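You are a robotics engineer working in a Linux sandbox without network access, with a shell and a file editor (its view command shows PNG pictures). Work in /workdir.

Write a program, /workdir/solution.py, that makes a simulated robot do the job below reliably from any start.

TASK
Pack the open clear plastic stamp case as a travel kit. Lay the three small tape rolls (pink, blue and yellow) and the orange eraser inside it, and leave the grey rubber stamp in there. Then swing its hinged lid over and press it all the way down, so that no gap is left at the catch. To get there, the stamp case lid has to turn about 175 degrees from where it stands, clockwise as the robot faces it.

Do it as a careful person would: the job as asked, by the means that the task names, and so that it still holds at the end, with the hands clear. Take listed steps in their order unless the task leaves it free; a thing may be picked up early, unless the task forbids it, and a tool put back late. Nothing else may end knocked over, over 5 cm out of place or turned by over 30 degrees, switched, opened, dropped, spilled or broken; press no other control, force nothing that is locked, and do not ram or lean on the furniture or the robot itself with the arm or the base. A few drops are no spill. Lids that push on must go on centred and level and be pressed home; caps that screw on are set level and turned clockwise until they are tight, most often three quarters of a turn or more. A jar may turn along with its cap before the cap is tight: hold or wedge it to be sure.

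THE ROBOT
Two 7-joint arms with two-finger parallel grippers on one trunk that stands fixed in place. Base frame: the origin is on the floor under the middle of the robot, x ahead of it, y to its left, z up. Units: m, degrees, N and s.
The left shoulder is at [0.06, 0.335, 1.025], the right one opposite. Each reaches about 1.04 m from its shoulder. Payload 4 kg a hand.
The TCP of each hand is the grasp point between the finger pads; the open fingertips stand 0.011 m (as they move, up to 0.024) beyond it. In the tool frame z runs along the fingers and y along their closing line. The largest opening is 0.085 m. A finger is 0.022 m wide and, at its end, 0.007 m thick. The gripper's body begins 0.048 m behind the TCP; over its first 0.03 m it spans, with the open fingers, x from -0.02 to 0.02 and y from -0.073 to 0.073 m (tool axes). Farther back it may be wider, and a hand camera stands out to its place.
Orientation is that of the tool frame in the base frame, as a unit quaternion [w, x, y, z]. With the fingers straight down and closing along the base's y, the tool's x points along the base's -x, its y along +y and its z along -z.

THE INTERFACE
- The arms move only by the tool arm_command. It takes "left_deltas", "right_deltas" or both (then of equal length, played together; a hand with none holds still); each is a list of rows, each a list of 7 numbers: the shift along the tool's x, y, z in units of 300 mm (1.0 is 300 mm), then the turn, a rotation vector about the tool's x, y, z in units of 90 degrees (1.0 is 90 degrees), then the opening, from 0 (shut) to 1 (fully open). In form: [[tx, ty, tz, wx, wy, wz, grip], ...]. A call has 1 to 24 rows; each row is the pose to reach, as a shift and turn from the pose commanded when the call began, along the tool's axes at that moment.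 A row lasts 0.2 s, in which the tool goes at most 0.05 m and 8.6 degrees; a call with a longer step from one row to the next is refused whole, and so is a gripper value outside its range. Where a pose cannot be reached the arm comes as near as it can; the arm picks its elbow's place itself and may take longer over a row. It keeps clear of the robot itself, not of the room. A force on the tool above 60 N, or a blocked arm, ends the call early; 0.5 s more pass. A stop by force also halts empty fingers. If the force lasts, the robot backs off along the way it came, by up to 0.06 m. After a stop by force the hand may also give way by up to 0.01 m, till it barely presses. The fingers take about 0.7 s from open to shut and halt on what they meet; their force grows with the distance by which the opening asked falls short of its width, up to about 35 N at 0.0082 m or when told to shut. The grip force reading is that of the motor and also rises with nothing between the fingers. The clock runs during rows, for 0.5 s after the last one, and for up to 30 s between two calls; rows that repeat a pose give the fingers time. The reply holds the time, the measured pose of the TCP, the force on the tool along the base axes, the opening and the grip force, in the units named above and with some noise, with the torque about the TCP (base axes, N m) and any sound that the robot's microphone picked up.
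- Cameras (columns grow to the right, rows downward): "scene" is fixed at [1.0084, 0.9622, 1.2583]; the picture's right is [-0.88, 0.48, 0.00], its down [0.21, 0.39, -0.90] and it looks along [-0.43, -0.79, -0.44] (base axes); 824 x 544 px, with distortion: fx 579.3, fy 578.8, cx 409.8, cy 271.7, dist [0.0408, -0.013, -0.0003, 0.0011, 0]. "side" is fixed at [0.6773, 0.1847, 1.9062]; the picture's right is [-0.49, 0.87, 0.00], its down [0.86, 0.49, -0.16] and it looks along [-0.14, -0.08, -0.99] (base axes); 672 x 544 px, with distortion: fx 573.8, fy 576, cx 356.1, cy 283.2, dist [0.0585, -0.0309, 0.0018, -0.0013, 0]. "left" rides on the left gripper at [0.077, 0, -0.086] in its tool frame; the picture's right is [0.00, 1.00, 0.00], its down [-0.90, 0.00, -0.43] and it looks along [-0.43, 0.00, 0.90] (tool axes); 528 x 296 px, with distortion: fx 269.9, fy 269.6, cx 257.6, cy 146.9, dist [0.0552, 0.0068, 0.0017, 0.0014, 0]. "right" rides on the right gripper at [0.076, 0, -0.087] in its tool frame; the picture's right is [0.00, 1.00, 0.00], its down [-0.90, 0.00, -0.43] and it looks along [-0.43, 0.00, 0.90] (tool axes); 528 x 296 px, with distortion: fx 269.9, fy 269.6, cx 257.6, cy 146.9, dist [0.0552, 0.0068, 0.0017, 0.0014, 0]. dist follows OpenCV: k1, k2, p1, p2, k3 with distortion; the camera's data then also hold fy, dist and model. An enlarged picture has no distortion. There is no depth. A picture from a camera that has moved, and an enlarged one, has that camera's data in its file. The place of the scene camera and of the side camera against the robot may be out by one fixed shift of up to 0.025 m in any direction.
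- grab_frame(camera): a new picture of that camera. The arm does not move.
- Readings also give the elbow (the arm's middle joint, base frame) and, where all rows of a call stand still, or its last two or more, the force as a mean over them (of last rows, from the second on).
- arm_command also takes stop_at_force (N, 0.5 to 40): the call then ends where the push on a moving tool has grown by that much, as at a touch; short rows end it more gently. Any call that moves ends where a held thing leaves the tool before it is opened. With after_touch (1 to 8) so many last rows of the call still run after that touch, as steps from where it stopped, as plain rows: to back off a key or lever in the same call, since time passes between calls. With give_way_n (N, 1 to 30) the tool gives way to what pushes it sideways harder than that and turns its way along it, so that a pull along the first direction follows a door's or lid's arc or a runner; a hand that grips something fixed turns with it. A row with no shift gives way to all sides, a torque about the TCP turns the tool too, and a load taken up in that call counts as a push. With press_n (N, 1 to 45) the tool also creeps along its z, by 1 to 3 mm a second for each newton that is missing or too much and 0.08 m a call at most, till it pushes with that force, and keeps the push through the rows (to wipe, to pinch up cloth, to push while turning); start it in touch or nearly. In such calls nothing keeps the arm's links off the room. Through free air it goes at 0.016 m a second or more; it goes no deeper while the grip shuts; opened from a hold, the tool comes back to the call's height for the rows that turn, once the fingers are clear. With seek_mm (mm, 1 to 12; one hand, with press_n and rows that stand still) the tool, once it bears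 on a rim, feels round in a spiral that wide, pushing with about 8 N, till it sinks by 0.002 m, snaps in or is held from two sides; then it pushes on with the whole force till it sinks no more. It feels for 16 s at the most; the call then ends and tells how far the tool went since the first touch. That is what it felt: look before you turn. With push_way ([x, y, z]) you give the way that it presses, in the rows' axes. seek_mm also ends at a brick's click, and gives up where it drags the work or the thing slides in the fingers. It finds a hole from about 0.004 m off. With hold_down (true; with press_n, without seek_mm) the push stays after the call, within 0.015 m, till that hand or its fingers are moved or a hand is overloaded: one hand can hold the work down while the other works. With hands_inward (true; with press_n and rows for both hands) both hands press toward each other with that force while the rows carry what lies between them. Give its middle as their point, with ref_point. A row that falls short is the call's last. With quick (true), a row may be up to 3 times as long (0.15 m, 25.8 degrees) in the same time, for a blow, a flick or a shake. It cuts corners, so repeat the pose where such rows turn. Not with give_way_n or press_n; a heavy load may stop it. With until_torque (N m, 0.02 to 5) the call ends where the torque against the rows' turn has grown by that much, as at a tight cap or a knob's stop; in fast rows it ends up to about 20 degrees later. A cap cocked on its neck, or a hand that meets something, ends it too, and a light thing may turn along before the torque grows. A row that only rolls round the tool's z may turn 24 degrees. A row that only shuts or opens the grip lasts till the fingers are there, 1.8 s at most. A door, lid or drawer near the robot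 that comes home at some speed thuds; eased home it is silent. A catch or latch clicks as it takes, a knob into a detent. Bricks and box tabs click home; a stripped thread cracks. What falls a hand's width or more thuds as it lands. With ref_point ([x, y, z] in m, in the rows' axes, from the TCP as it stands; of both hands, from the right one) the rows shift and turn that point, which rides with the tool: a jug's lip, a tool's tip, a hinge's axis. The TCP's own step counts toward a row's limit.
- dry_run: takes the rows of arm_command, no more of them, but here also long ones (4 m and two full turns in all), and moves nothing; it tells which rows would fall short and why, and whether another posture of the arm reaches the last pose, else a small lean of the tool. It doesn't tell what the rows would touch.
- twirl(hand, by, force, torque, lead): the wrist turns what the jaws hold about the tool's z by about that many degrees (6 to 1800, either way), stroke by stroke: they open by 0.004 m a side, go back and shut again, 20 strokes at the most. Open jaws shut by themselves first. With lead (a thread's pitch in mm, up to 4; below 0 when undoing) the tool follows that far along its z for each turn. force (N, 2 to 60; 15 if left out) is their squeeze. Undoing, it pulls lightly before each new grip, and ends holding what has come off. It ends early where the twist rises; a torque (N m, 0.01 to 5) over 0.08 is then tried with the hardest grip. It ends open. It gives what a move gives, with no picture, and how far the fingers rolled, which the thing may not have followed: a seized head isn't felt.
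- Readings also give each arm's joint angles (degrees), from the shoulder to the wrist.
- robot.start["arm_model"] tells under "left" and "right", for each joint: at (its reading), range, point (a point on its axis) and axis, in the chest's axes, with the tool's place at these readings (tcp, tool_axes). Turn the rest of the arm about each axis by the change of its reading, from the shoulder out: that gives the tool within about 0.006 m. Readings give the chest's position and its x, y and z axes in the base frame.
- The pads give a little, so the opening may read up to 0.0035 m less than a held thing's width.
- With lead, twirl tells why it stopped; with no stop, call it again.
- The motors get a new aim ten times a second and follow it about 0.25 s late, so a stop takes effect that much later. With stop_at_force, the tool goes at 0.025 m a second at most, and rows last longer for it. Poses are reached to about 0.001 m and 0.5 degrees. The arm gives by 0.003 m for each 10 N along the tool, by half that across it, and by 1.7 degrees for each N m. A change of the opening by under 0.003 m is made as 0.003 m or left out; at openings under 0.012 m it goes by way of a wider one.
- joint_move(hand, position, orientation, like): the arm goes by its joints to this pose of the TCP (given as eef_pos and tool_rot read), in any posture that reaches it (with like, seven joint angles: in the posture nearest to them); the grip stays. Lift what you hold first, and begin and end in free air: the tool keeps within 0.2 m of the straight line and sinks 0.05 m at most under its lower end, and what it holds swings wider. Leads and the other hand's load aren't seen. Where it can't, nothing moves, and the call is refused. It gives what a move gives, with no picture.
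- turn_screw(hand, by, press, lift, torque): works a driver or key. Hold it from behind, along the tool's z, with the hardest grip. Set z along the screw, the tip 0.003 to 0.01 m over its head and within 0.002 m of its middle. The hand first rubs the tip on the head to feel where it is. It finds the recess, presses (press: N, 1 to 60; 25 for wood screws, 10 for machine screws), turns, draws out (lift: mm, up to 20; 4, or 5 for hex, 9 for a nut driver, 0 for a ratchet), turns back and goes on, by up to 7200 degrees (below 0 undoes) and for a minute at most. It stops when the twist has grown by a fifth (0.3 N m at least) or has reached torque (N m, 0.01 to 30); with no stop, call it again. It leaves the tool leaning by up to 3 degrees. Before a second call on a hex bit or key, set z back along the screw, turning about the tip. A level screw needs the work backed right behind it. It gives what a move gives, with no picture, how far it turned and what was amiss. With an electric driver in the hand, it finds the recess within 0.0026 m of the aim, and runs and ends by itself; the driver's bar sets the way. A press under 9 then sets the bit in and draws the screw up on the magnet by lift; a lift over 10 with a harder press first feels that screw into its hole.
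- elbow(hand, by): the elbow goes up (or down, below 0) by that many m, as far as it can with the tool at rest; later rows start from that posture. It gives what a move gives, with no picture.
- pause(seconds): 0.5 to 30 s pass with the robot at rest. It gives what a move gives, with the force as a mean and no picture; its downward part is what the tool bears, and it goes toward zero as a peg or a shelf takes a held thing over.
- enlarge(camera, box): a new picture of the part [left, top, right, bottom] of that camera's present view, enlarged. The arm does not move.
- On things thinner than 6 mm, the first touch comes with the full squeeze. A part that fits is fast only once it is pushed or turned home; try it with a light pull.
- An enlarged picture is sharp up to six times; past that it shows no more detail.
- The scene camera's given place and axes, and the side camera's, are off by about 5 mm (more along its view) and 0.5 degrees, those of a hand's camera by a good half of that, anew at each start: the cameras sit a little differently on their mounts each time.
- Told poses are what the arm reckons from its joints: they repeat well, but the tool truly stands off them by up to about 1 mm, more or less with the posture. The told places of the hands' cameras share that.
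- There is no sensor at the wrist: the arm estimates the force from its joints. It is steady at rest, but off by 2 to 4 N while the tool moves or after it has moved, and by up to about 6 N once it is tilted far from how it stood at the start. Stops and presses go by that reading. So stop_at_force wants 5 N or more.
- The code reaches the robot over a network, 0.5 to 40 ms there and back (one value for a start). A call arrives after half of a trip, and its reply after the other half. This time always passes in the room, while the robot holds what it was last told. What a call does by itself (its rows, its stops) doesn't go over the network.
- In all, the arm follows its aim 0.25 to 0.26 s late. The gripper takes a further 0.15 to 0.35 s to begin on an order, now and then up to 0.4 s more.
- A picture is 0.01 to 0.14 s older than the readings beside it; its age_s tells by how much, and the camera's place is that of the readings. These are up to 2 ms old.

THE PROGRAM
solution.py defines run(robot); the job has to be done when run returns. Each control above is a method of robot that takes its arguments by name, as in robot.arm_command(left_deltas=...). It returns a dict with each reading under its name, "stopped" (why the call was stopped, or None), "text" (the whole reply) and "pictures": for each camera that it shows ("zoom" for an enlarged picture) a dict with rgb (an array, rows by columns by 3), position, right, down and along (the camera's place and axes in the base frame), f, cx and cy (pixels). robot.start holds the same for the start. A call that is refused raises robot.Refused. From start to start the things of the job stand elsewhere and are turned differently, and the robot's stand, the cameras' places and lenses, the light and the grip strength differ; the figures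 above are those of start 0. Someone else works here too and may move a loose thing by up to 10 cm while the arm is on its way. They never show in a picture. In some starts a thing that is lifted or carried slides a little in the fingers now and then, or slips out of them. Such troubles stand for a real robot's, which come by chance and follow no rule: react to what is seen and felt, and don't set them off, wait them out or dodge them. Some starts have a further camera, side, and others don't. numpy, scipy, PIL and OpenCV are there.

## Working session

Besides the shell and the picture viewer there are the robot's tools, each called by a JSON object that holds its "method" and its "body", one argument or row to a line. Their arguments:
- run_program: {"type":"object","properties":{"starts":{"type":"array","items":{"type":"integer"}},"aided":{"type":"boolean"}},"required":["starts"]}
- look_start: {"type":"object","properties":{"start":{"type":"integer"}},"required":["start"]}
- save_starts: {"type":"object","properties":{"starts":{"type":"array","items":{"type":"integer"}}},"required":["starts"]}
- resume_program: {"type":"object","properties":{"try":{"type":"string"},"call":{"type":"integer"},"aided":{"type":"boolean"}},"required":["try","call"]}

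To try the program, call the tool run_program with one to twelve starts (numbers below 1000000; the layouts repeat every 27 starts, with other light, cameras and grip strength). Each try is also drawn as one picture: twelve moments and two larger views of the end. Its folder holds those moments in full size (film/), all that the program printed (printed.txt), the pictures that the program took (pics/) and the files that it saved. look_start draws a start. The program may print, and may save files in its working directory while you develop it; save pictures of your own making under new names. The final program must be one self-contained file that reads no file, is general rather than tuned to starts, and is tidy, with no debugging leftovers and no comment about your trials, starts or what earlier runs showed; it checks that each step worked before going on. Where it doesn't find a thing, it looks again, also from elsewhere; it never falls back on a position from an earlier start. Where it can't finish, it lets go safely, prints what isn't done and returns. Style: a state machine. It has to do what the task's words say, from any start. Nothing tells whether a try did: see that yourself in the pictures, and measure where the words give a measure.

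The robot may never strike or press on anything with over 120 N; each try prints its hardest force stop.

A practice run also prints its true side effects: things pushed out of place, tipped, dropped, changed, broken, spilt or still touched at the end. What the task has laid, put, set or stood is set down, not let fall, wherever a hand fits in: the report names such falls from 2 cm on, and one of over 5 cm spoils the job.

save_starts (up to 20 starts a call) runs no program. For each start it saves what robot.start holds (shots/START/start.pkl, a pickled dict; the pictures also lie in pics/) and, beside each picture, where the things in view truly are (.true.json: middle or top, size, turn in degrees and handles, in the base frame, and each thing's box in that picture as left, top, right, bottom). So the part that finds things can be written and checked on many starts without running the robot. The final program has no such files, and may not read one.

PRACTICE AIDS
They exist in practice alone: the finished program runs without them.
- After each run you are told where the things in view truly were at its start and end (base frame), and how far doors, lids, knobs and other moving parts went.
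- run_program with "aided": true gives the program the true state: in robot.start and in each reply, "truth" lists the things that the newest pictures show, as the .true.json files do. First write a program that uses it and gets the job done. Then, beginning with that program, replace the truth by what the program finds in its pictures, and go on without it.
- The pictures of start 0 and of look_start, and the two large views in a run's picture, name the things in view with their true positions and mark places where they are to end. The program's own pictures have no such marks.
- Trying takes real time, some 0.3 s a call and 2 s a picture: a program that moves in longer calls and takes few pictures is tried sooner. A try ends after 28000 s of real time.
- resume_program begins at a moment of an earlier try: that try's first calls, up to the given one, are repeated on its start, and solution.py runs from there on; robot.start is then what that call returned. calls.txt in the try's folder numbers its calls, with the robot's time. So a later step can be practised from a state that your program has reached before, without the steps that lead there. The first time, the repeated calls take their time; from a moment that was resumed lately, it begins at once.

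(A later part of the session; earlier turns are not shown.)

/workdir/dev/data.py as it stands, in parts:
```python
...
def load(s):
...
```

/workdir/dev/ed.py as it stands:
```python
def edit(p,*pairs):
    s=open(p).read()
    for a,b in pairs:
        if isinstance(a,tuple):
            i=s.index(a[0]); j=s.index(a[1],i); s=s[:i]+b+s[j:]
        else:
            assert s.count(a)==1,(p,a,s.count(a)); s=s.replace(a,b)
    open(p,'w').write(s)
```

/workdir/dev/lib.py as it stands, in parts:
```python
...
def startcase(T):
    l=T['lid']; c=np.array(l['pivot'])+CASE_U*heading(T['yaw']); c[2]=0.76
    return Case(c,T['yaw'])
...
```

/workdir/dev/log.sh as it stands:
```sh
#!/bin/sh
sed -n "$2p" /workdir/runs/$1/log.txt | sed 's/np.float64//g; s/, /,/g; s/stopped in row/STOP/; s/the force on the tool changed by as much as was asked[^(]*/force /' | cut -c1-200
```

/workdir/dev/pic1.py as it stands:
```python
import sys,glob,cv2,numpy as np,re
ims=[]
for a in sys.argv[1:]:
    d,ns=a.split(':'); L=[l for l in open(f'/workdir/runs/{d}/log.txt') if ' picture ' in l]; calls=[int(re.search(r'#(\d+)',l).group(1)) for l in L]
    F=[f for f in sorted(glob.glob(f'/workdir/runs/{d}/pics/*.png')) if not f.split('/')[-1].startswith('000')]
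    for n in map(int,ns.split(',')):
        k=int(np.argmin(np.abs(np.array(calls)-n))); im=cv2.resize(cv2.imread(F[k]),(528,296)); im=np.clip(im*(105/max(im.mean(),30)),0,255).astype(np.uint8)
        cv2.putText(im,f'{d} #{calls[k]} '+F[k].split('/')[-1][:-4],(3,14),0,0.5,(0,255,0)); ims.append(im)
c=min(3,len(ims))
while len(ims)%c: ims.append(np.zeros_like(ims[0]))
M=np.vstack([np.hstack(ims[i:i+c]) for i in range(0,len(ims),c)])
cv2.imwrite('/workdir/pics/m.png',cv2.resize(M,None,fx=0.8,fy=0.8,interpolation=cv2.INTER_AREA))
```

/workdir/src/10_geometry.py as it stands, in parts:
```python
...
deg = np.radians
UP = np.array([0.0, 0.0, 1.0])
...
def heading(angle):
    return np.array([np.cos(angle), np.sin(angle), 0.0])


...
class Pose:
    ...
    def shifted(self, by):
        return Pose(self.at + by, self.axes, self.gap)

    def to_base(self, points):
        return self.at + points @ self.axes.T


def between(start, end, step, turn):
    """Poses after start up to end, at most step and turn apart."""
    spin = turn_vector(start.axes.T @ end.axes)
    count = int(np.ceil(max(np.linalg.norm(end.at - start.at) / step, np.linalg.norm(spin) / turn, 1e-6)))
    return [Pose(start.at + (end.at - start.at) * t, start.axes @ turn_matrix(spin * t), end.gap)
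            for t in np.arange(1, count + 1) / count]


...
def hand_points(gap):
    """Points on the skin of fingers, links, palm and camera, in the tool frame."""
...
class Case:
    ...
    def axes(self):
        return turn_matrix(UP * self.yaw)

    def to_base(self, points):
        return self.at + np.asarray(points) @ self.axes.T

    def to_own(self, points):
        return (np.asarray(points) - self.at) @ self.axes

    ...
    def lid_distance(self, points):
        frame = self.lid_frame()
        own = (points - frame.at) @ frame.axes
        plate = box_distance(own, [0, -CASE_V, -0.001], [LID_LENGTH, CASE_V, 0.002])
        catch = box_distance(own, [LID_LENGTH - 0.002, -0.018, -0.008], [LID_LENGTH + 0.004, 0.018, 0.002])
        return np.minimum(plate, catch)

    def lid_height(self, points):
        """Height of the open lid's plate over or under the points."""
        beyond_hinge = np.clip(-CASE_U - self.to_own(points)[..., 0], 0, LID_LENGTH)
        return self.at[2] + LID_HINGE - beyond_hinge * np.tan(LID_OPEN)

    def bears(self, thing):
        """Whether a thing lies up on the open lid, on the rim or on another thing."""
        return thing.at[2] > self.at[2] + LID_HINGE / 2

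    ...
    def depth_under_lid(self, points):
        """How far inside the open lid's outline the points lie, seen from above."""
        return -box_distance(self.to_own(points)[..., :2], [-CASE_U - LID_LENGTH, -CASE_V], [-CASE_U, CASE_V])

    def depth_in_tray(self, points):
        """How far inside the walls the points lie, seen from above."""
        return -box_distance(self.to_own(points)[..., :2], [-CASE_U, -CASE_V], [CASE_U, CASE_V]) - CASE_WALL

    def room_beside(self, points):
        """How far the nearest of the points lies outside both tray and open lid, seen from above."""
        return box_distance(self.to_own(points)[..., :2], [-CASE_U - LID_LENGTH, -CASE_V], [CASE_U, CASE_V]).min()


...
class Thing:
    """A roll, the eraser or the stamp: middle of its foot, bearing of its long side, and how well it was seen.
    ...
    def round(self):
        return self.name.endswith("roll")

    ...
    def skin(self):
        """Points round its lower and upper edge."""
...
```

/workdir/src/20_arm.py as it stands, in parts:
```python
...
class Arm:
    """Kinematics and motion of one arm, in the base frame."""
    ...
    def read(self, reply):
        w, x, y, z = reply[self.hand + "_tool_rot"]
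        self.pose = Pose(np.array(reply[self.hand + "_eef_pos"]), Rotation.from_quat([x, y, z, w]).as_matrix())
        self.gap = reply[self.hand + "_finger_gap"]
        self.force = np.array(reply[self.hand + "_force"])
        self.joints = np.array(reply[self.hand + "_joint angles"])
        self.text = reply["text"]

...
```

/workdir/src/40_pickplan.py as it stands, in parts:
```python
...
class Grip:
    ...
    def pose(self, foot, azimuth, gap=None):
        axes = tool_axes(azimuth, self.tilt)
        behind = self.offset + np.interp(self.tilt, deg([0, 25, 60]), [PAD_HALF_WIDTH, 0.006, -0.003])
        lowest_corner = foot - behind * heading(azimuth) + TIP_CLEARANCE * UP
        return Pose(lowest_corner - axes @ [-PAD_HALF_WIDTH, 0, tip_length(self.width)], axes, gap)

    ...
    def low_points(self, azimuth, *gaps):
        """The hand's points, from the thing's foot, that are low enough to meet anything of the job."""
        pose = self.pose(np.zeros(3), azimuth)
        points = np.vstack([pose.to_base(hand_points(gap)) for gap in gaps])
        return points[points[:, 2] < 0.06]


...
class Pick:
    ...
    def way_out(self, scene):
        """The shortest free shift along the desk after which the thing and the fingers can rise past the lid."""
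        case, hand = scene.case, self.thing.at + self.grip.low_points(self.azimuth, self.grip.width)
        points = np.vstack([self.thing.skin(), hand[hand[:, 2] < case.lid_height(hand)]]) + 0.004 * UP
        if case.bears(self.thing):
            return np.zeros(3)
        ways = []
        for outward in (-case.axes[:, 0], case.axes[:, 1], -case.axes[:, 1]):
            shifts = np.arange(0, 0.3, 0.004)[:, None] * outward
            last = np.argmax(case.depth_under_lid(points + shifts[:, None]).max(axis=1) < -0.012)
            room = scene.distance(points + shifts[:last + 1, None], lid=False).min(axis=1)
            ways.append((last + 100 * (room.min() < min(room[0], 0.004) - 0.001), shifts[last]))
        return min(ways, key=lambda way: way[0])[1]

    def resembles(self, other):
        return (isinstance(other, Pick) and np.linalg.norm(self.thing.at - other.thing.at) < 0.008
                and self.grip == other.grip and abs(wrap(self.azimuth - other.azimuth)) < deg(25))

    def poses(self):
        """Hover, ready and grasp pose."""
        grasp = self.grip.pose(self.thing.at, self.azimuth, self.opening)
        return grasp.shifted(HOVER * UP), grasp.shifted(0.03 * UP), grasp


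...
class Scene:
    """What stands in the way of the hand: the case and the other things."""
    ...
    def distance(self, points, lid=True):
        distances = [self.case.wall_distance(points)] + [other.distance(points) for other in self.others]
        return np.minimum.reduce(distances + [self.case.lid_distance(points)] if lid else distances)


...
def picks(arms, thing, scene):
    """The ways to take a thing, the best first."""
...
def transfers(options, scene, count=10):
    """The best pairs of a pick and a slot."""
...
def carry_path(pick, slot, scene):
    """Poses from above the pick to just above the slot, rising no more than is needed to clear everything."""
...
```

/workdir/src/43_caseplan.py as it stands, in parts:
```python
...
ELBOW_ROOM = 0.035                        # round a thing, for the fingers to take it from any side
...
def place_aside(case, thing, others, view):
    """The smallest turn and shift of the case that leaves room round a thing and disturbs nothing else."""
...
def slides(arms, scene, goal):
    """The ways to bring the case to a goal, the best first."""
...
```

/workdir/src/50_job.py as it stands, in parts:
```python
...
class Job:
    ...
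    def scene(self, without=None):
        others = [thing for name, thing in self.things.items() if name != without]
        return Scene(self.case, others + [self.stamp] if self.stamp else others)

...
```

View /workdir/runs/019_start14/film.png

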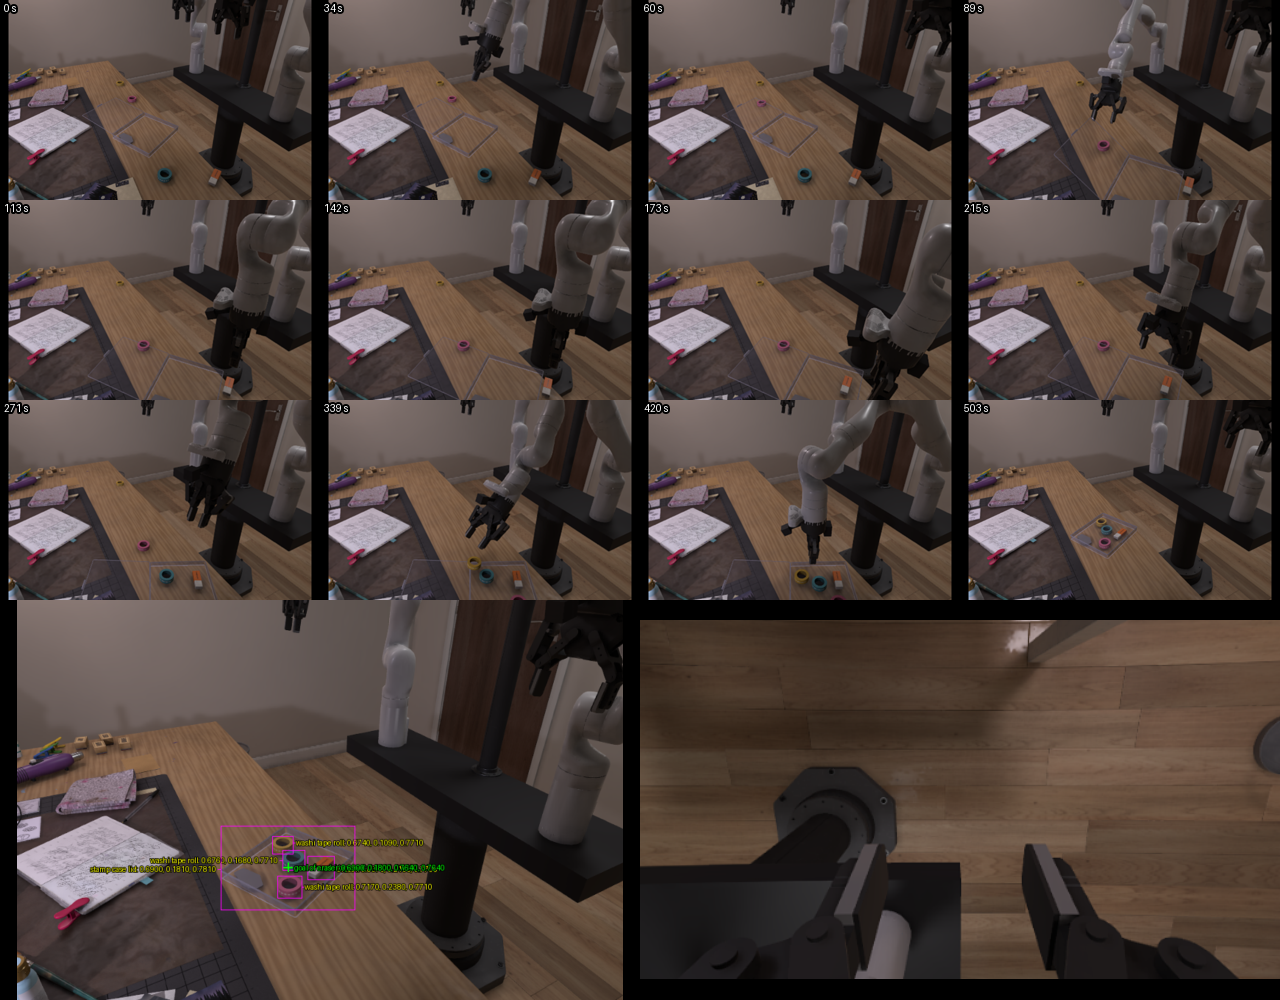

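```bash
cd /workdir && dev/log.sh 019_start14 '1,900' | awk '/#23 /{f=1} /#53 /{f=0} f' | cut -c1-170; python3 dev/pic1.py 019_start14:25,28,35,41,48,52
```

```text
   #23 arm_c l t55 p[0.6237,-0.1104,0.89] g0.0799 F[0.3,0.6,-1.6]  (175.0,[0.724,0.095,0.781],[0.9,0.44])
   #24 joint l t57 p[0.6436,0.189,1.0109] g0.0799 F[0.5,0.6,-1.9]  (175.0,[0.724,0.095,0.781],[0.9,0.44])
   #25 picture left
  case [0.6832 0.1788 0.7596] 116.3 {'p': ([-250.0,113.0],(0.96)),'b': ([185.0,-134.0],(0.97))} 0.87
FIND_THING pink roll
   #26 joint l t60 p[0.3792,0.4504,1.1399] g0.0799 F[-0.1,-0.7,-1.5]  (175.0,[0.724,0.095,0.781],[0.9,0.44])
   #27 joint r t63 p[0.6552,-0.1099,0.891] g0.0851 F[-1.1,-1.3,0.2]  (175.0,[0.724,0.095,0.781],[0.9,0.44])
   #28 picture right
   #29 arm_c r t64 p[0.6794,-0.1746,0.8916] g0.0851 F[-1.4,0.3,-0.1]  (175.0,[0.724,0.095,0.781],[0.9,0.44])
   #30 picture right
  height 0 err [-2. -1.  0.] tip 0 0
PICK_UP pink roll
   #31 joint r t70 p[0.6805,-0.1003,0.9029] g0.0851 F[-0.7,-1.9,0.1]  (175.0,[0.724,0.095,0.781],[0.9,0.44])
   #33 arm_c r t72 p[0.6811,-0.1008,0.9029] g0.0805 F[-0.9,-2.7,0.1]  (175.0,[0.724,0.095,0.781],[0.9,0.44])
   #34 arm_c r t73 p[0.6817,-0.1001,0.8129] g0.0805 F[-0.2,-1.2,-0.2]  (175.0,[0.724,0.095,0.781],[0.9,0.44])
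   #35 picture right
   #36 arm_c r t73 p[0.6814,-0.1003,0.8132] g0.0805 F[0.0,-0.9,0.0]  (175.0,[0.724,0.095,0.781],[0.9,0.44])
   #37 arm_c r t75 p[0.6811,-0.1009,0.7828] g0.0805 F[-1.0,-1.7,0.1]  (175.0,[0.724,0.095,0.781],[0.9,0.44])
   #38 arm_c r t76 p[0.6811,-0.1009,0.7829] g0.0446 F[-0.9,-1.7,0.1]  (175.0,[0.724,0.095,0.781],[0.9,0.44])
   #39 arm_c r t79 p[0.6807,-0.101,0.8344] g0.0446 F[-0.6,-0.8,-1.1]  (161.4,[0.725,0.094,0.781],[0.89,0.45])
  pick right 60 0.044 0.0 az 386 0.07999999999999999 6 7.7 [ 0.6906 -0.0963  0.7596] slot [ 40. -64.] 3.5
CARRY 
   #40 arm_c r t83 p[0.7157,0.2351,0.8206] g0.0446 F[-1.2,-1.9,-0.8]  (161.6,[0.742,0.401,0.781],[0.83,0.56])
   #41 picture right
SET_DOWN 
   #42 arm_c r t85 p[0.7155,0.2354,0.7873] g0.0446 F[-0.3,-2.2,0.5]  (175.0,[0.743,0.403,0.781],[0.82,0.57])
   #43 arm_c r t86 p[0.7163,0.2347,0.7872] g0.0587 F[-0.8,-1.8,0.6]  (175.0,[0.743,0.403,0.781],[0.82,0.58])
   #44 arm_c r t88 p[0.716,0.2351,0.8172] g0.0587 F[0.4,-0.7,-1.4]  (164.2,[0.744,0.402,0.781],[0.81,0.59])
TAKE_STOCK 
   #45 arm_c r t89 p[0.716,0.2345,0.8897] g0.0587 F[-1.1,-2.2,-1.2]  (141.1,[0.747,0.399,0.781],[0.78,0.62])
   #46 joint r t94 p[0.3801,-0.4506,1.14] g0.0587 F[0.3,0.3,1.1]  (175.0,[0.747,0.399,0.781],[0.78,0.63])
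   #47 joint l t96 p[0.6443,0.1882,1.0109] g0.0799 F[0.9,0.5,-2.0]  (175.0,[0.747,0.399,0.781],[0.78,0.63])
   #48 picture left
   #49 joint l t99 p[0.766,0.3292,1.0113] g0.0799 F[0.4,-0.1,-1.4]  (175.0,[0.747,0.399,0.781],[0.78,0.63])
   #50 picture left
   #51 joint l t102 p[0.6497,0.4629,1.0121] g0.0799 F[0.1,-0.1,-1.0]  (175.0,[0.747,0.399,0.781],[0.78,0.63])
   #52 picture left
  case [0.6882 0.4724 0.7596] 128.8 {'p': ([-201.0,115.0],(0.96)),'b': ([119.0,-61.0],(0.95)),'e': ([115.0,60.0],(0.92))} 0.78
FIND_THING eraser
```

View /workdir/pics/m.png

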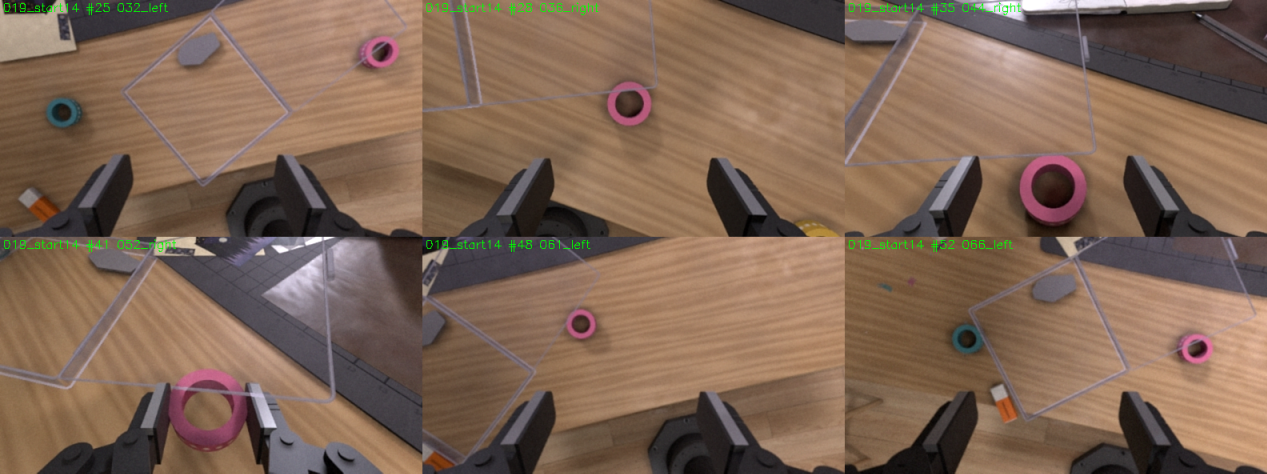

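```bash
cd /workdir && python3 - <<'E'
import sys,re; sys.path.insert(0,'dev')
from ed import edit
edit('src/40_pickplan.py',
(('''        case, hand = scene.case, self.thing.at + self.grip''','''    def resembles(self, other):
        return (isinstance(other, Pick)'''),'''        case, hand = scene.case, self.thing.at + self.grip.low_points(self.azimuth, self.grip.width)
        if case.bears(self.thing) or case.depth_in_tray(self.thing.at) > 0:
            return np.zeros(3)
        points = np.vstack([self.thing.skin(), hand[hand[:, 2] < case.lid_height(hand)]]) + 0.004 * UP
        ways = []
        for outward in (-case.axes[:, 0], case.axes[:, 1], -case.axes[:, 1]):
            shifts = np.arange(0, 0.3, 0.004)[:, None] * outward
            clear = np.flatnonzero(case.depth_under_lid(points + shifts[:, None]).max(axis=1) < -0.012)
            if len(clear):
                room = scene.distance(points + shifts[:clear[0] + 1, None], lid=False).min(axis=1)
                ways.append((clear[0] + 100 * (room.min() < min(room[0], 0.004) - 0.001), shifts[clear[0]]))
        return min(ways, key=lambda way: way[0])[1]

'''))
E
cat dev/t_tight.py dev/data.py
```

```text
exec(open('/workdir/dev/lib.py').read())
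class R: pass
ims=[]
for s in (11,13,0,24,25,26,6,10):
    d,T=load(s); r=R(); r.start=d; arms=[Arm(r,h) for h in('left','right')]; case=startcase(T)
    things=[Thing('pink roll',np.array([*t['centre'][:2],0.76])) for t in T['rolls']]+[Thing('eraser',np.array([*T['eraser']['centre'][:2],0.76]),deg(T['eraser']['yaw']))]
    things.sort(key=lambda t:-case.depth_under_lid(t.at)); th=things.pop(0); sc=Scene(case,things)
    ps=picks(arms,th,sc); p=ps[0]
    print(s,th.at.round(2),[(round(q.cost,1),round(np.degrees(q.grip.tilt)),q.grip.width,q.grip.offset,round(q.opening-q.grip.width,3),round(q.room*1000)) for q in ps[:3]])
    im=np.full((400,400,3),255,np.uint8); px=lambda P:((P-th.at)[:,[1,0]]*-1500+200).round().astype(int)
    for t in things+[th]: cv2.polylines(im,[cv2.convexHull(px(t.skin()))],True,(0,0,255))
    for u0,u1,c in((-CASE_U,CASE_U,(0,0,0)),(-CASE_U-0.184,-CASE_U,(0,160,0))): cv2.polylines(im,[px(case.to_base([(u0,-.1,0),(u1,-.1,0),(u1,.1,0),(u0,.1,0)]))],True,c)
    P=p.grip.low_points(p.azimuth,p.opening)
    for x in px(th.at+P[P[:,2]<0.04]): cv2.circle(im,tuple(map(int,x)),1,(255,0,0))
    cv2.putText(im,str(s),(2,14),0,0.5,(0,0,0)); ims.append(im)
montage(ims,3,'m_plana')
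import pickle, json, glob, numpy as np
def load(s):
    d=pickle.load(open(f'/workdir/shots/{s}/start.pkl','rb'))
    th={}; seen={}
    for f in glob.glob(f'/workdir/shots/{s}/pics/*.true.json'):
        cam=f.split('_')[-1].split('.')[0]
        for t in json.load(open(f))['things']:
            k=(t['name'],tuple(t.get('centre',t.get('top')))); th[k]=t; seen.setdefault(k,[]).append(cam)
    T={'rolls':[t for t in th.values() if t['name'].startswith('washi')],
       'eraser':[t for t in th.values() if t['name']=='eraser'][0],
       'case':[t for t in th.values() if t['name']=='stamp case' and 'top' in t][0],
       'lid':[t for t in th.values() if t['name']=='stamp case lid'][0],'seen':seen}
    l=T['lid']; a=np.array(l['handles'][0])-l['pivot']; T['yaw']=np.arctan2(-a[1],-a[0])
    return d,T
```

```bash
cd /workdir && cat > dev/t_prop.py <<'E'
exec(open('/workdir/dev/lib.py').read())
from multiprocessing import Pool
class R: pass
def one(seed):
    rnd=np.random.default_rng(seed); s=seed%27
    d,T=load(s); r=R(); r.start=d; arms=[Arm(r,h) for h in('left','right')]; case=startcase(T)
    things=[Thing('pink roll',np.array([*t['centre'][:2],0.76])) for t in T['rolls']]+[Thing('eraser',np.array([*T['eraser']['centre'][:2],0.76]),deg(T['eraser']['yaw']))]
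    for _ in range(3000):
        k=rnd.integers(4); th=things[k]; th=replace(th,at=th.at+rnd.uniform(0.03,0.1)*heading(rnd.uniform(0,7)),yaw=th.yaw+rnd.uniform(-0.5,0.5))
        oth=things[:k]+things[k+1:]; sc=Scene(case,oth)
        if sc.distance(th.skin()).min()>0.003 and case.depth_in_tray(th.at)<0 and case.room_beside(th.skin())<0.03: break
    else: return None
    t0=time.time(); plans=transfers(picks(arms,th,sc),sc); dt=time.time()-t0
    own=(case.to_own(th.at)[:2]*1000).round()
    if case.room_beside(th.skin())<ELBOW_ROOM-0.008 and (not plans or plans[0][0].room<0.006):
        a=place_aside(case,th,oth,None); return (seed,s,th.name[0],own,'room',round(np.degrees(a.yaw-case.yaw)),round(a.room_beside(th.skin())*1000),len(slides(arms,sc,a)))
    if not plans: return (seed,s,th.name[0],own,'NOPLAN')
    p,sl=plans[0]; hover,ready,grasp=p.poses(); path=carry_path(p,sl,sc); wo=p.way_out(sc)
    lifted=grasp.shifted(0.004*UP); P=[grasp,lifted,lifted.shifted(wo),*path,p.grip.pose(sl.thing.at,sl.azimuth)]
    P=[q for a,b in zip(P,P[1:]) for q in between(a,b,0.003,0.05)]
    held=(th.skin()-grasp.at)@grasp.axes; pts=np.vstack([held,hand_points(p.grip.width)])
    lid=min(case.lid_distance(q.to_base(pts)).min() for q in P); rest=min(sc.distance(q.to_base(pts),lid=False).min() for q in P)
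    down=min(sc.distance(q.to_base(hand_points(p.opening))).min() for q in between(hover,grasp,0.003,1))
    return (seed,s,th.name[0],own,'pick',round(np.degrees(p.grip.tilt)),round(p.room*1000),'out',round(np.linalg.norm(wo)*1000),'lid',round(lid*1000),'rest',round(rest*1000),'down',round(down*1000),round(dt,1))
if __name__=='__main__':
    with Pool(2) as pl: Rr=[r for r in pl.map(one,range(int(sys.argv[1]),int(sys.argv[2]))) if r]
    pickle.dump(Rr,open('/tmp/prop.pkl','wb'))
    print(Counter(r[4] for r in Rr))
    for r in Rr:
        if r[4]=='NOPLAN' or r[4]=='room' and (r[6]<28 or r[7]<6) or r[4]=='pick' and (min(r[10],r[12])<3 or r[14]<1 or r[8]>90): print(*r)
E
time python3 dev/t_prop.py 0 270
```

```text
Counter({'pick': 157, 'room': 83})
79 25 p [-296.   48.] pick 0 7 out 16 lid -2 rest 12 down 3 2.2
150 15 e [-145.   98.] pick 60 8 out 48 lid 2 rest 16 down 5 2.6
209 20 e [-327.  -23.] pick 24 5 out 4 lid 8 rest 18 down 0 2.3
222 6 p [-133.  124.] pick 60 6 out 12 lid 2 rest 6 down 8 1.2
250 7 p [-308.   63.] pick 12 9 out 8 lid 2 rest 16 down 1 1.1
real	4m25.264s
user	8m11.664s
sys	0m29.207s
```

```bash
cd /workdir && cat dev/build.sh && wc -l src/* && cat src/10_geometry.py src/20_arm.py
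```

```text
#!/bin/sh
cd /workdir; cat src/*.py "$@" > solution.py; python3 -c "import ast;ast.parse(open('solution.py').read())"; python3 -m pyflakes solution.py 2>/dev/null; wc -l solution.py
  235 src/10_geometry.py
  138 src/20_arm.py
  343 src/30_vision.py
  224 src/40_pickplan.py
   68 src/43_caseplan.py
  103 src/45_lidplan.py
  575 src/50_job.py
 1686 total
"""Pack three tape rolls and an eraser into a clear stamp case, then shut and latch its lid."""
from collections import Counter
from dataclasses import dataclass, replace
from enum import Enum, auto
from itertools import product

import cv2
import numpy as np
from scipy import ndimage, optimize
from scipy.spatial.transform import Rotation

# Lengths are in metres and angles in radians; joint angles are in degrees, as the robot tells them.
deg = np.radians
UP = np.array([0.0, 0.0, 1.0])

# The things of the job. The case's axes: u from hinge to catch, v along the hinge, z up from its foot.
CASE_U, CASE_V = 0.0925, 0.100            # half sizes
CASE_RIM, CASE_FLOOR, CASE_WALL = 0.020, 0.004, 0.003
LID_HINGE, LID_TOP, LID_LENGTH, LID_OPEN = 0.021, 0.022, 0.185, deg(175)
ROLL_RADIUS, ROLL_BORE, ROLL_HEIGHT = 0.022, 0.0135, 0.015
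ERASER_LENGTH, ERASER_WIDTH, ERASER_HEIGHT = 0.062, 0.022, 0.012
STAMP_LENGTH, STAMP_WIDTH, STAMP_HEIGHT = 0.072, 0.041, 0.003
OVERLAP = 0.004                           # things that touch may seem to overlap by this much

# The robot.
FULL_GAP = 0.085
PAD_HALF_WIDTH, PAD_THICKNESS = 0.011, 0.008
CAMERA_IN_TOOL = np.array([0.077, 0.0, -0.086])
CAMERA_PITCH = deg(25.5)                  # tilted by this much, a tool's camera looks straight down


# ---------------------------------------------------------------- geometry

def heading(angle):
    return np.array([np.cos(angle), np.sin(angle), 0.0])


def bearing(vector):
    return float(np.arctan2(vector[1], vector[0]))


def wrap(angle, period=2 * np.pi):
    return (angle + period / 2) % period - period / 2


def turn_matrix(vector):
    return cv2.Rodrigues(np.asarray(vector, float))[0]


def turn_vector(matrix):
    return Rotation.from_matrix(matrix).as_rotvec()


def tool_axes(azimuth, tilt):
    """Fingers leaning by tilt from straight down toward azimuth, closing line level, camera on top."""
    ahead = heading(azimuth)
    z = np.sin(tilt) * ahead - np.cos(tilt) * UP
    x = np.cos(tilt) * ahead + np.sin(tilt) * UP
    return np.column_stack([x, np.cross(z, x), z])


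def box_distance(points, low, high):
    """Signed distance from points to an axis-aligned box."""
    out = np.maximum(np.asarray(low) - points, points - np.asarray(high))
    return np.linalg.norm(np.maximum(out, 0), axis=-1) + np.minimum(out.max(axis=-1), 0)


@dataclass
class Pose:
    """A pose of the TCP; gap is the opening to ask for there, or None to keep it."""
    at: np.ndarray
    axes: np.ndarray
    gap: float = None

    def shifted(self, by):
        return Pose(self.at + by, self.axes, self.gap)

    def to_base(self, points):
        return self.at + points @ self.axes.T


def between(start, end, step, turn):
    """Poses after start up to end, at most step and turn apart."""
    spin = turn_vector(start.axes.T @ end.axes)
    count = int(np.ceil(max(np.linalg.norm(end.at - start.at) / step, np.linalg.norm(spin) / turn, 1e-6)))
    return [Pose(start.at + (end.at - start.at) * t, start.axes @ turn_matrix(spin * t), end.gap)
            for t in np.arange(1, count + 1) / count]


def way_back(path, pose):
    """The path from its pose nearest to the given one back to its start."""
    return path[int(np.argmin([np.linalg.norm(other.at - pose.at) for other in path]))::-1]


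def tip_length(gap):
    """How far the fingertips stand beyond the TCP; they swing forward on their links as they close."""
    link = 0.0572
    return 0.011 + link * (np.sqrt(1 - (gap / (2 * link) - 0.103) ** 2) - 0.768)


def hand_points(gap):
    """Points on the skin of fingers, links, palm and camera, in the tool frame."""
    tip, half = tip_length(gap), gap / 2
    finger = []
    for back in np.arange(0, 0.052, 0.004):
        thick = np.interp(back, [0, 0.015, 0.03, 0.05], [PAD_THICKNESS, 0.010, 0.019, 0.031])
        wide = PAD_HALF_WIDTH if back < 0.036 else 0.0195
        finger += [(x, half + y, tip - back) for x in (-wide, 0, wide) for y in (0, thick)]
    finger += [(x, y, -0.075) for x in (-0.02, 0.02) for y in (0.02, 0.045, 0.07)]
    finger = np.array(finger)
    ring = np.arange(0, 2 * np.pi, np.pi / 6)
    body = [(radius * np.cos(a), radius * np.sin(a), z) for a in ring
            for radius, z in ((0.02, -0.05), (0.04, -0.085), (0.043, -0.13), (0.048, -0.17))]
    camera = CAMERA_IN_TOOL + np.array(list(product((-0.025, 0.025), repeat=3)))
    return np.vstack([finger, finger * [1, -1, 1], body, camera])


@dataclass
class Case:
    """The case: middle of its foot, bearing from hinge to catch, and its lid's angle from shut."""
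    at: np.ndarray
    yaw: float
    lid: float = LID_OPEN

    @property
    def axes(self):
        return turn_matrix(UP * self.yaw)

    def to_base(self, points):
        return self.at + np.asarray(points) @ self.axes.T

    def to_own(self, points):
        return (np.asarray(points) - self.at) @ self.axes

    def lid_frame(self, angle=None):
        """The lid as a pose: x from the hinge to the free edge, y along the hinge, z out of its outer face."""
        angle = self.lid if angle is None else angle
        return Pose(self.to_base([-CASE_U, 0, LID_HINGE]), self.axes @ turn_matrix([0, -angle, 0]))

    def wall_distance(self, points):
        own = self.to_own(points)
        ring = np.abs(box_distance(own[..., :2], [-CASE_U, -CASE_V], [CASE_U, CASE_V]) + CASE_WALL / 2)
        return box_distance(np.stack([ring, own[..., 2]], -1), [-1, -1], [CASE_WALL / 2, CASE_RIM])

    def lid_distance(self, points):
        frame = self.lid_frame()
        own = (points - frame.at) @ frame.axes
        plate = box_distance(own, [0, -CASE_V, -0.001], [LID_LENGTH, CASE_V, 0.002])
        catch = box_distance(own, [LID_LENGTH - 0.002, -0.018, -0.008], [LID_LENGTH + 0.004, 0.018, 0.002])
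        return np.minimum(plate, catch)

    def lid_height(self, points):
        """Height of the open lid's plate over or under the points."""
        beyond_hinge = np.clip(-CASE_U - self.to_own(points)[..., 0], 0, LID_LENGTH)
        return self.at[2] + LID_HINGE - beyond_hinge * np.tan(LID_OPEN)

    def bears(self, thing):
        """Whether a thing lies up on the open lid, on the rim or on another thing."""
        return thing.at[2] > self.at[2] + LID_HINGE / 2

    def props_up(self, thing):
        """Whether a thing is off the desk and the tray's floor, and reaches over a wall."""
        depth = self.depth_in_tray(thing.skin())
        return thing.at[2] > self.at[2] + CASE_FLOOR + 0.0005 and depth.min() < 0 and depth.max() > -CASE_WALL

    def depth_under_lid(self, points):
        """How far inside the open lid's outline the points lie, seen from above."""
        return -box_distance(self.to_own(points)[..., :2], [-CASE_U - LID_LENGTH, -CASE_V], [-CASE_U, CASE_V])

    def depth_in_tray(self, points):
        """How far inside the walls the points lie, seen from above."""
        return -box_distance(self.to_own(points)[..., :2], [-CASE_U, -CASE_V], [CASE_U, CASE_V]) - CASE_WALL

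    def room_beside(self, points):
        """How far the nearest of the points lies outside both tray and open lid, seen from above."""
        return box_distance(self.to_own(points)[..., :2], [-CASE_U - LID_LENGTH, -CASE_V], [CASE_U, CASE_V]).min()


@dataclass
class Thing:
    """A roll, the eraser or the stamp: middle of its foot, bearing of its long side, and how well it was seen.

    After a fall it may be tipped about its long side.
    """
    name: str
    at: np.ndarray
    yaw: float = 0.0
    match: float = 0.0
    tipped: float = 0.0

    @property
    def round(self):
        return self.name.endswith("roll")

    @property
    def size(self):
        if self.round:
            return np.array([2 * ROLL_RADIUS, 2 * ROLL_RADIUS, ROLL_HEIGHT])
        if self.name == "eraser":
            return np.array([ERASER_LENGTH, ERASER_WIDTH, ERASER_HEIGHT])
        return np.array([STAMP_LENGTH, STAMP_WIDTH, STAMP_HEIGHT])

    @property
    def height(self):
        return self.size[1:] @ [np.sin(self.tipped), np.cos(self.tipped)]

    def to_base(self, points):
        axes = turn_matrix(UP * self.yaw) @ turn_matrix([self.tipped, 0, 0])
        return self.at + UP * self.height / 2 + (np.asarray(points) - UP * self.size[2] / 2) @ axes.T

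    def skin(self):
        """Points round its lower and upper edge."""
        length, width, height = self.size
        if self.round:
            rim = [ROLL_RADIUS * heading(a)[:2] for a in np.arange(0, 2 * np.pi, np.pi / 12)]
        else:
            rim = list(product(np.linspace(-length / 2, length / 2, 7), (-width / 2, 0, width / 2)))
        return self.to_base([(x, y, z) for x, y in rim for z in (0, height)])

    def distance(self, points):
        own = (points - self.at) @ turn_matrix(UP * self.yaw)
        length, width, height = self.size
        if self.round:
            own = np.stack([np.linalg.norm(own[..., :2], axis=-1), own[..., 2]], -1)
            return box_distance(own, [-1, -1], [ROLL_RADIUS, height])
        return box_distance(own, [-length / 2, -width / 2, -1], [length / 2, width / 2, height])

    def overlaps(self, other):
        """Whether the two cover each other in part, seen from above."""
        return other.distance(np.vstack([self.skin(), self.at]) - UP / 2).min() < -OVERLAP


def carried_along(thing, before, after):
    """A thing in the tray after the case has gone from one place to another."""
    return replace(thing, at=after.to_base(before.to_own(thing.at)), yaw=thing.yaw + after.yaw - before.yaw)


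# ---------------------------------------------------------------- one arm

class Setback(Exception):
    """A step did not work out; the job goes on from a fresh look."""


class Arm:
    """Kinematics and motion of one arm, in the base frame."""
    EASY = np.array([0.0, 30, 0, 80, 0, 50, 0])
    CENTRING = np.array([0.2, 0.2, 1.0, 0, 0.5, 0, 0.5])

    def __init__(self, robot, hand):
        self.robot, self.hand = robot, hand
        model = robot.start["arm_model"][hand]
        chest, chest_axes = np.array(robot.start["chest position"]), np.array(robot.start["chest axes"])
        self.model_joints, self.limits = np.array(model["at"]), np.array(model["range"])
        self.pivots = chest + np.array(model["point"]) @ chest_axes
        self.spindles = np.array(model["axis"]) @ chest_axes
        self.model_tool = Pose(chest + np.array(model["tcp"]) @ chest_axes,
                               (np.array(model["tool_axes"]) @ chest_axes).T)
        self.shoulder = self.pivots[1]
        self.hand_length = np.linalg.norm(self.model_tool.at - self.pivots[5])
        self.outward = np.sign(self.shoulder[1])
        self.read(robot.start)
        self.aim = replace(self.pose, gap=min(self.gap, FULL_GAP))

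    def read(self, reply):
        w, x, y, z = reply[self.hand + "_tool_rot"]
        self.pose = Pose(np.array(reply[self.hand + "_eef_pos"]), Rotation.from_quat([x, y, z, w]).as_matrix())
        self.gap = reply[self.hand + "_finger_gap"]
        self.force = np.array(reply[self.hand + "_force"])
        self.joints = np.array(reply[self.hand + "_joint angles"])
        self.text = reply["text"]

    def stretch(self, at, fingers):
        """Distance from shoulder to wrist for a TCP place and finger direction."""
        return np.linalg.norm(at - self.hand_length * fingers - self.shoulder, axis=-1)

    def azimuth(self, point):
        return bearing(point - self.shoulder)

    def forward(self, joints):
        """Tool pose, Jacobian and joint places at these joint angles."""
        axes, shift, pivots, spindles = np.eye(3), np.zeros(3), [], []
        for pivot, spindle, change in zip(self.pivots, self.spindles, deg(joints - self.model_joints)):
            pivots.append(axes @ pivot + shift)
            spindles.append(axes @ spindle)
            turn = turn_matrix(spindle * change)
            shift, axes = shift + axes @ (pivot - turn @ pivot), axes @ turn
        tool = Pose(axes @ self.model_tool.at + shift, axes @ self.model_tool.axes)
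        pivots, spindles = np.array(pivots), np.array(spindles)
        return tool, np.vstack([np.cross(spindles, tool.at - pivots).T, spindles.T]), pivots

    def solve(self, pose, joints, rounds):
        """Joint angles near the given ones that reach the pose, or None."""
        for left in range(rounds + 6, 0, -1):
            tool, jacobian, _ = self.forward(joints)
            miss = np.concatenate([pose.at - tool.at, turn_vector(pose.axes @ tool.axes.T)])
            inverse = jacobian.T @ np.linalg.inv(jacobian @ jacobian.T + 2e-4 * np.eye(6))
            change = inverse @ miss
            if left > 6:
                change += (np.eye(7) - inverse @ jacobian) @ (0.2 * self.CENTRING * deg(self.EASY - joints))
            change *= min(1, 0.4 / (np.abs(change).max() + 1e-9))
            joints = np.clip(joints + np.degrees(change), *self.limits.T)
        return joints if np.linalg.norm(miss[:3]) < 0.002 and np.linalg.norm(miss[3:]) < 0.01 else None

    def postures(self, poses):
        """Elbow-up postures at the first pose from which the arm can follow the others, the easiest first."""
        path = [pose for start, end in zip(poses, poses[1:]) for pose in between(start, end, 0.08, deg(20))]
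        swing = np.degrees(self.azimuth(poses[0].at)) * np.sign(self.spindles[0][2])
        found = []
        for roll, bend in ((0, 50), (0, -40), (80, 50), (-80, 50)):
            first = self.solve(poses[0], np.array([swing, 30, 0, 80, roll, bend, 0.0]), 30)
            if first is None or self.forward(first)[2][3, 2] < self.shoulder[2]:
                continue
            if any(np.abs(first - other).max() < 25 for _, other in found):
                continue
            track = [first]
            while len(track) <= len(path) and (joints := self.solve(path[len(track) - 1], track[-1], 1)) is not None:
                track.append(joints)
            track = np.array(track)
            room = np.minimum(track - self.limits[:, 0], self.limits[:, 1] - track).min()
            if len(track) > len(path):
                found.append((np.abs(track[:, [2, 4, 6]]).mean() - 2 * min(room, 25), first))
        return [joints for _, joints in sorted(found, key=lambda entry: entry[0])]

    def rows(self, poses):
        rows, gap = [], self.aim.gap
        for pose in poses:
            gap = gap if pose.gap is None else pose.gap
            shift = self.aim.axes.T @ (pose.at - self.aim.at) / 0.3
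            turn = turn_vector(self.aim.axes.T @ pose.axes) / (np.pi / 2)
            rows.append([*map(float, shift), *map(float, turn), float(np.clip(gap / FULL_GAP, 0, 1))])
        return {self.hand + "_deltas": rows}

    def can_follow(self, poses):
        picks = np.unique(np.linspace(0, len(poses) - 1, 24).round().astype(int))
        return "fall short" not in self.robot.dry_run(**self.rows([poses[i] for i in picks]))["text"]

    def move(self, *poses, step=0.04, turn=deg(7), **options):
        """Go through the poses in straight lines; tell why the move was stopped, or None."""
        path = []
        for pose in poses:
            path += between(path[-1] if path else self.aim, pose, step, turn)
        for first in range(0, len(path), 24):
            part = path[first:first + 24]
            rows = self.rows(part)
            reply = self.robot.arm_command(**rows, **options)
            self.read(reply)
            gap = rows[self.hand + "_deltas"][-1][6] * FULL_GAP
            astray = reply["stopped"] or np.linalg.norm(self.pose.at - part[-1].at) > 0.004
            self.aim = replace(self.pose if astray else part[-1], gap=gap)
            if reply["stopped"]:
                return reply["stopped"]
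            if np.linalg.norm(self.pose.at - part[-1].at) > 0.015 and "press_n" not in options:
                return "the pose was not reached"
        return None

    def set_gap(self, gap):
        return self.move(replace(self.aim, gap=gap))

    def rest(self, seconds=0.5):
        self.read(self.robot.pause(seconds=seconds))

    def swing_to(self, pose, posture):
        """Go by the joints through free air; tell whether the robot took the move."""
        x, y, z, w = map(float, Rotation.from_matrix(pose.axes).as_quat())
        try:
            reply = self.robot.joint_move(hand=self.hand, position=[float(c) for c in pose.at],
                                          orientation=[w, x, y, z], like=[float(q) for q in posture])
        except self.robot.Refused:
            return False
        self.read(reply)
        arrived = not reply["stopped"] and np.linalg.norm(self.pose.at - pose.at) < 0.004
        self.aim = replace(pose if arrived else self.pose, gap=self.aim.gap)
        return arrived
```

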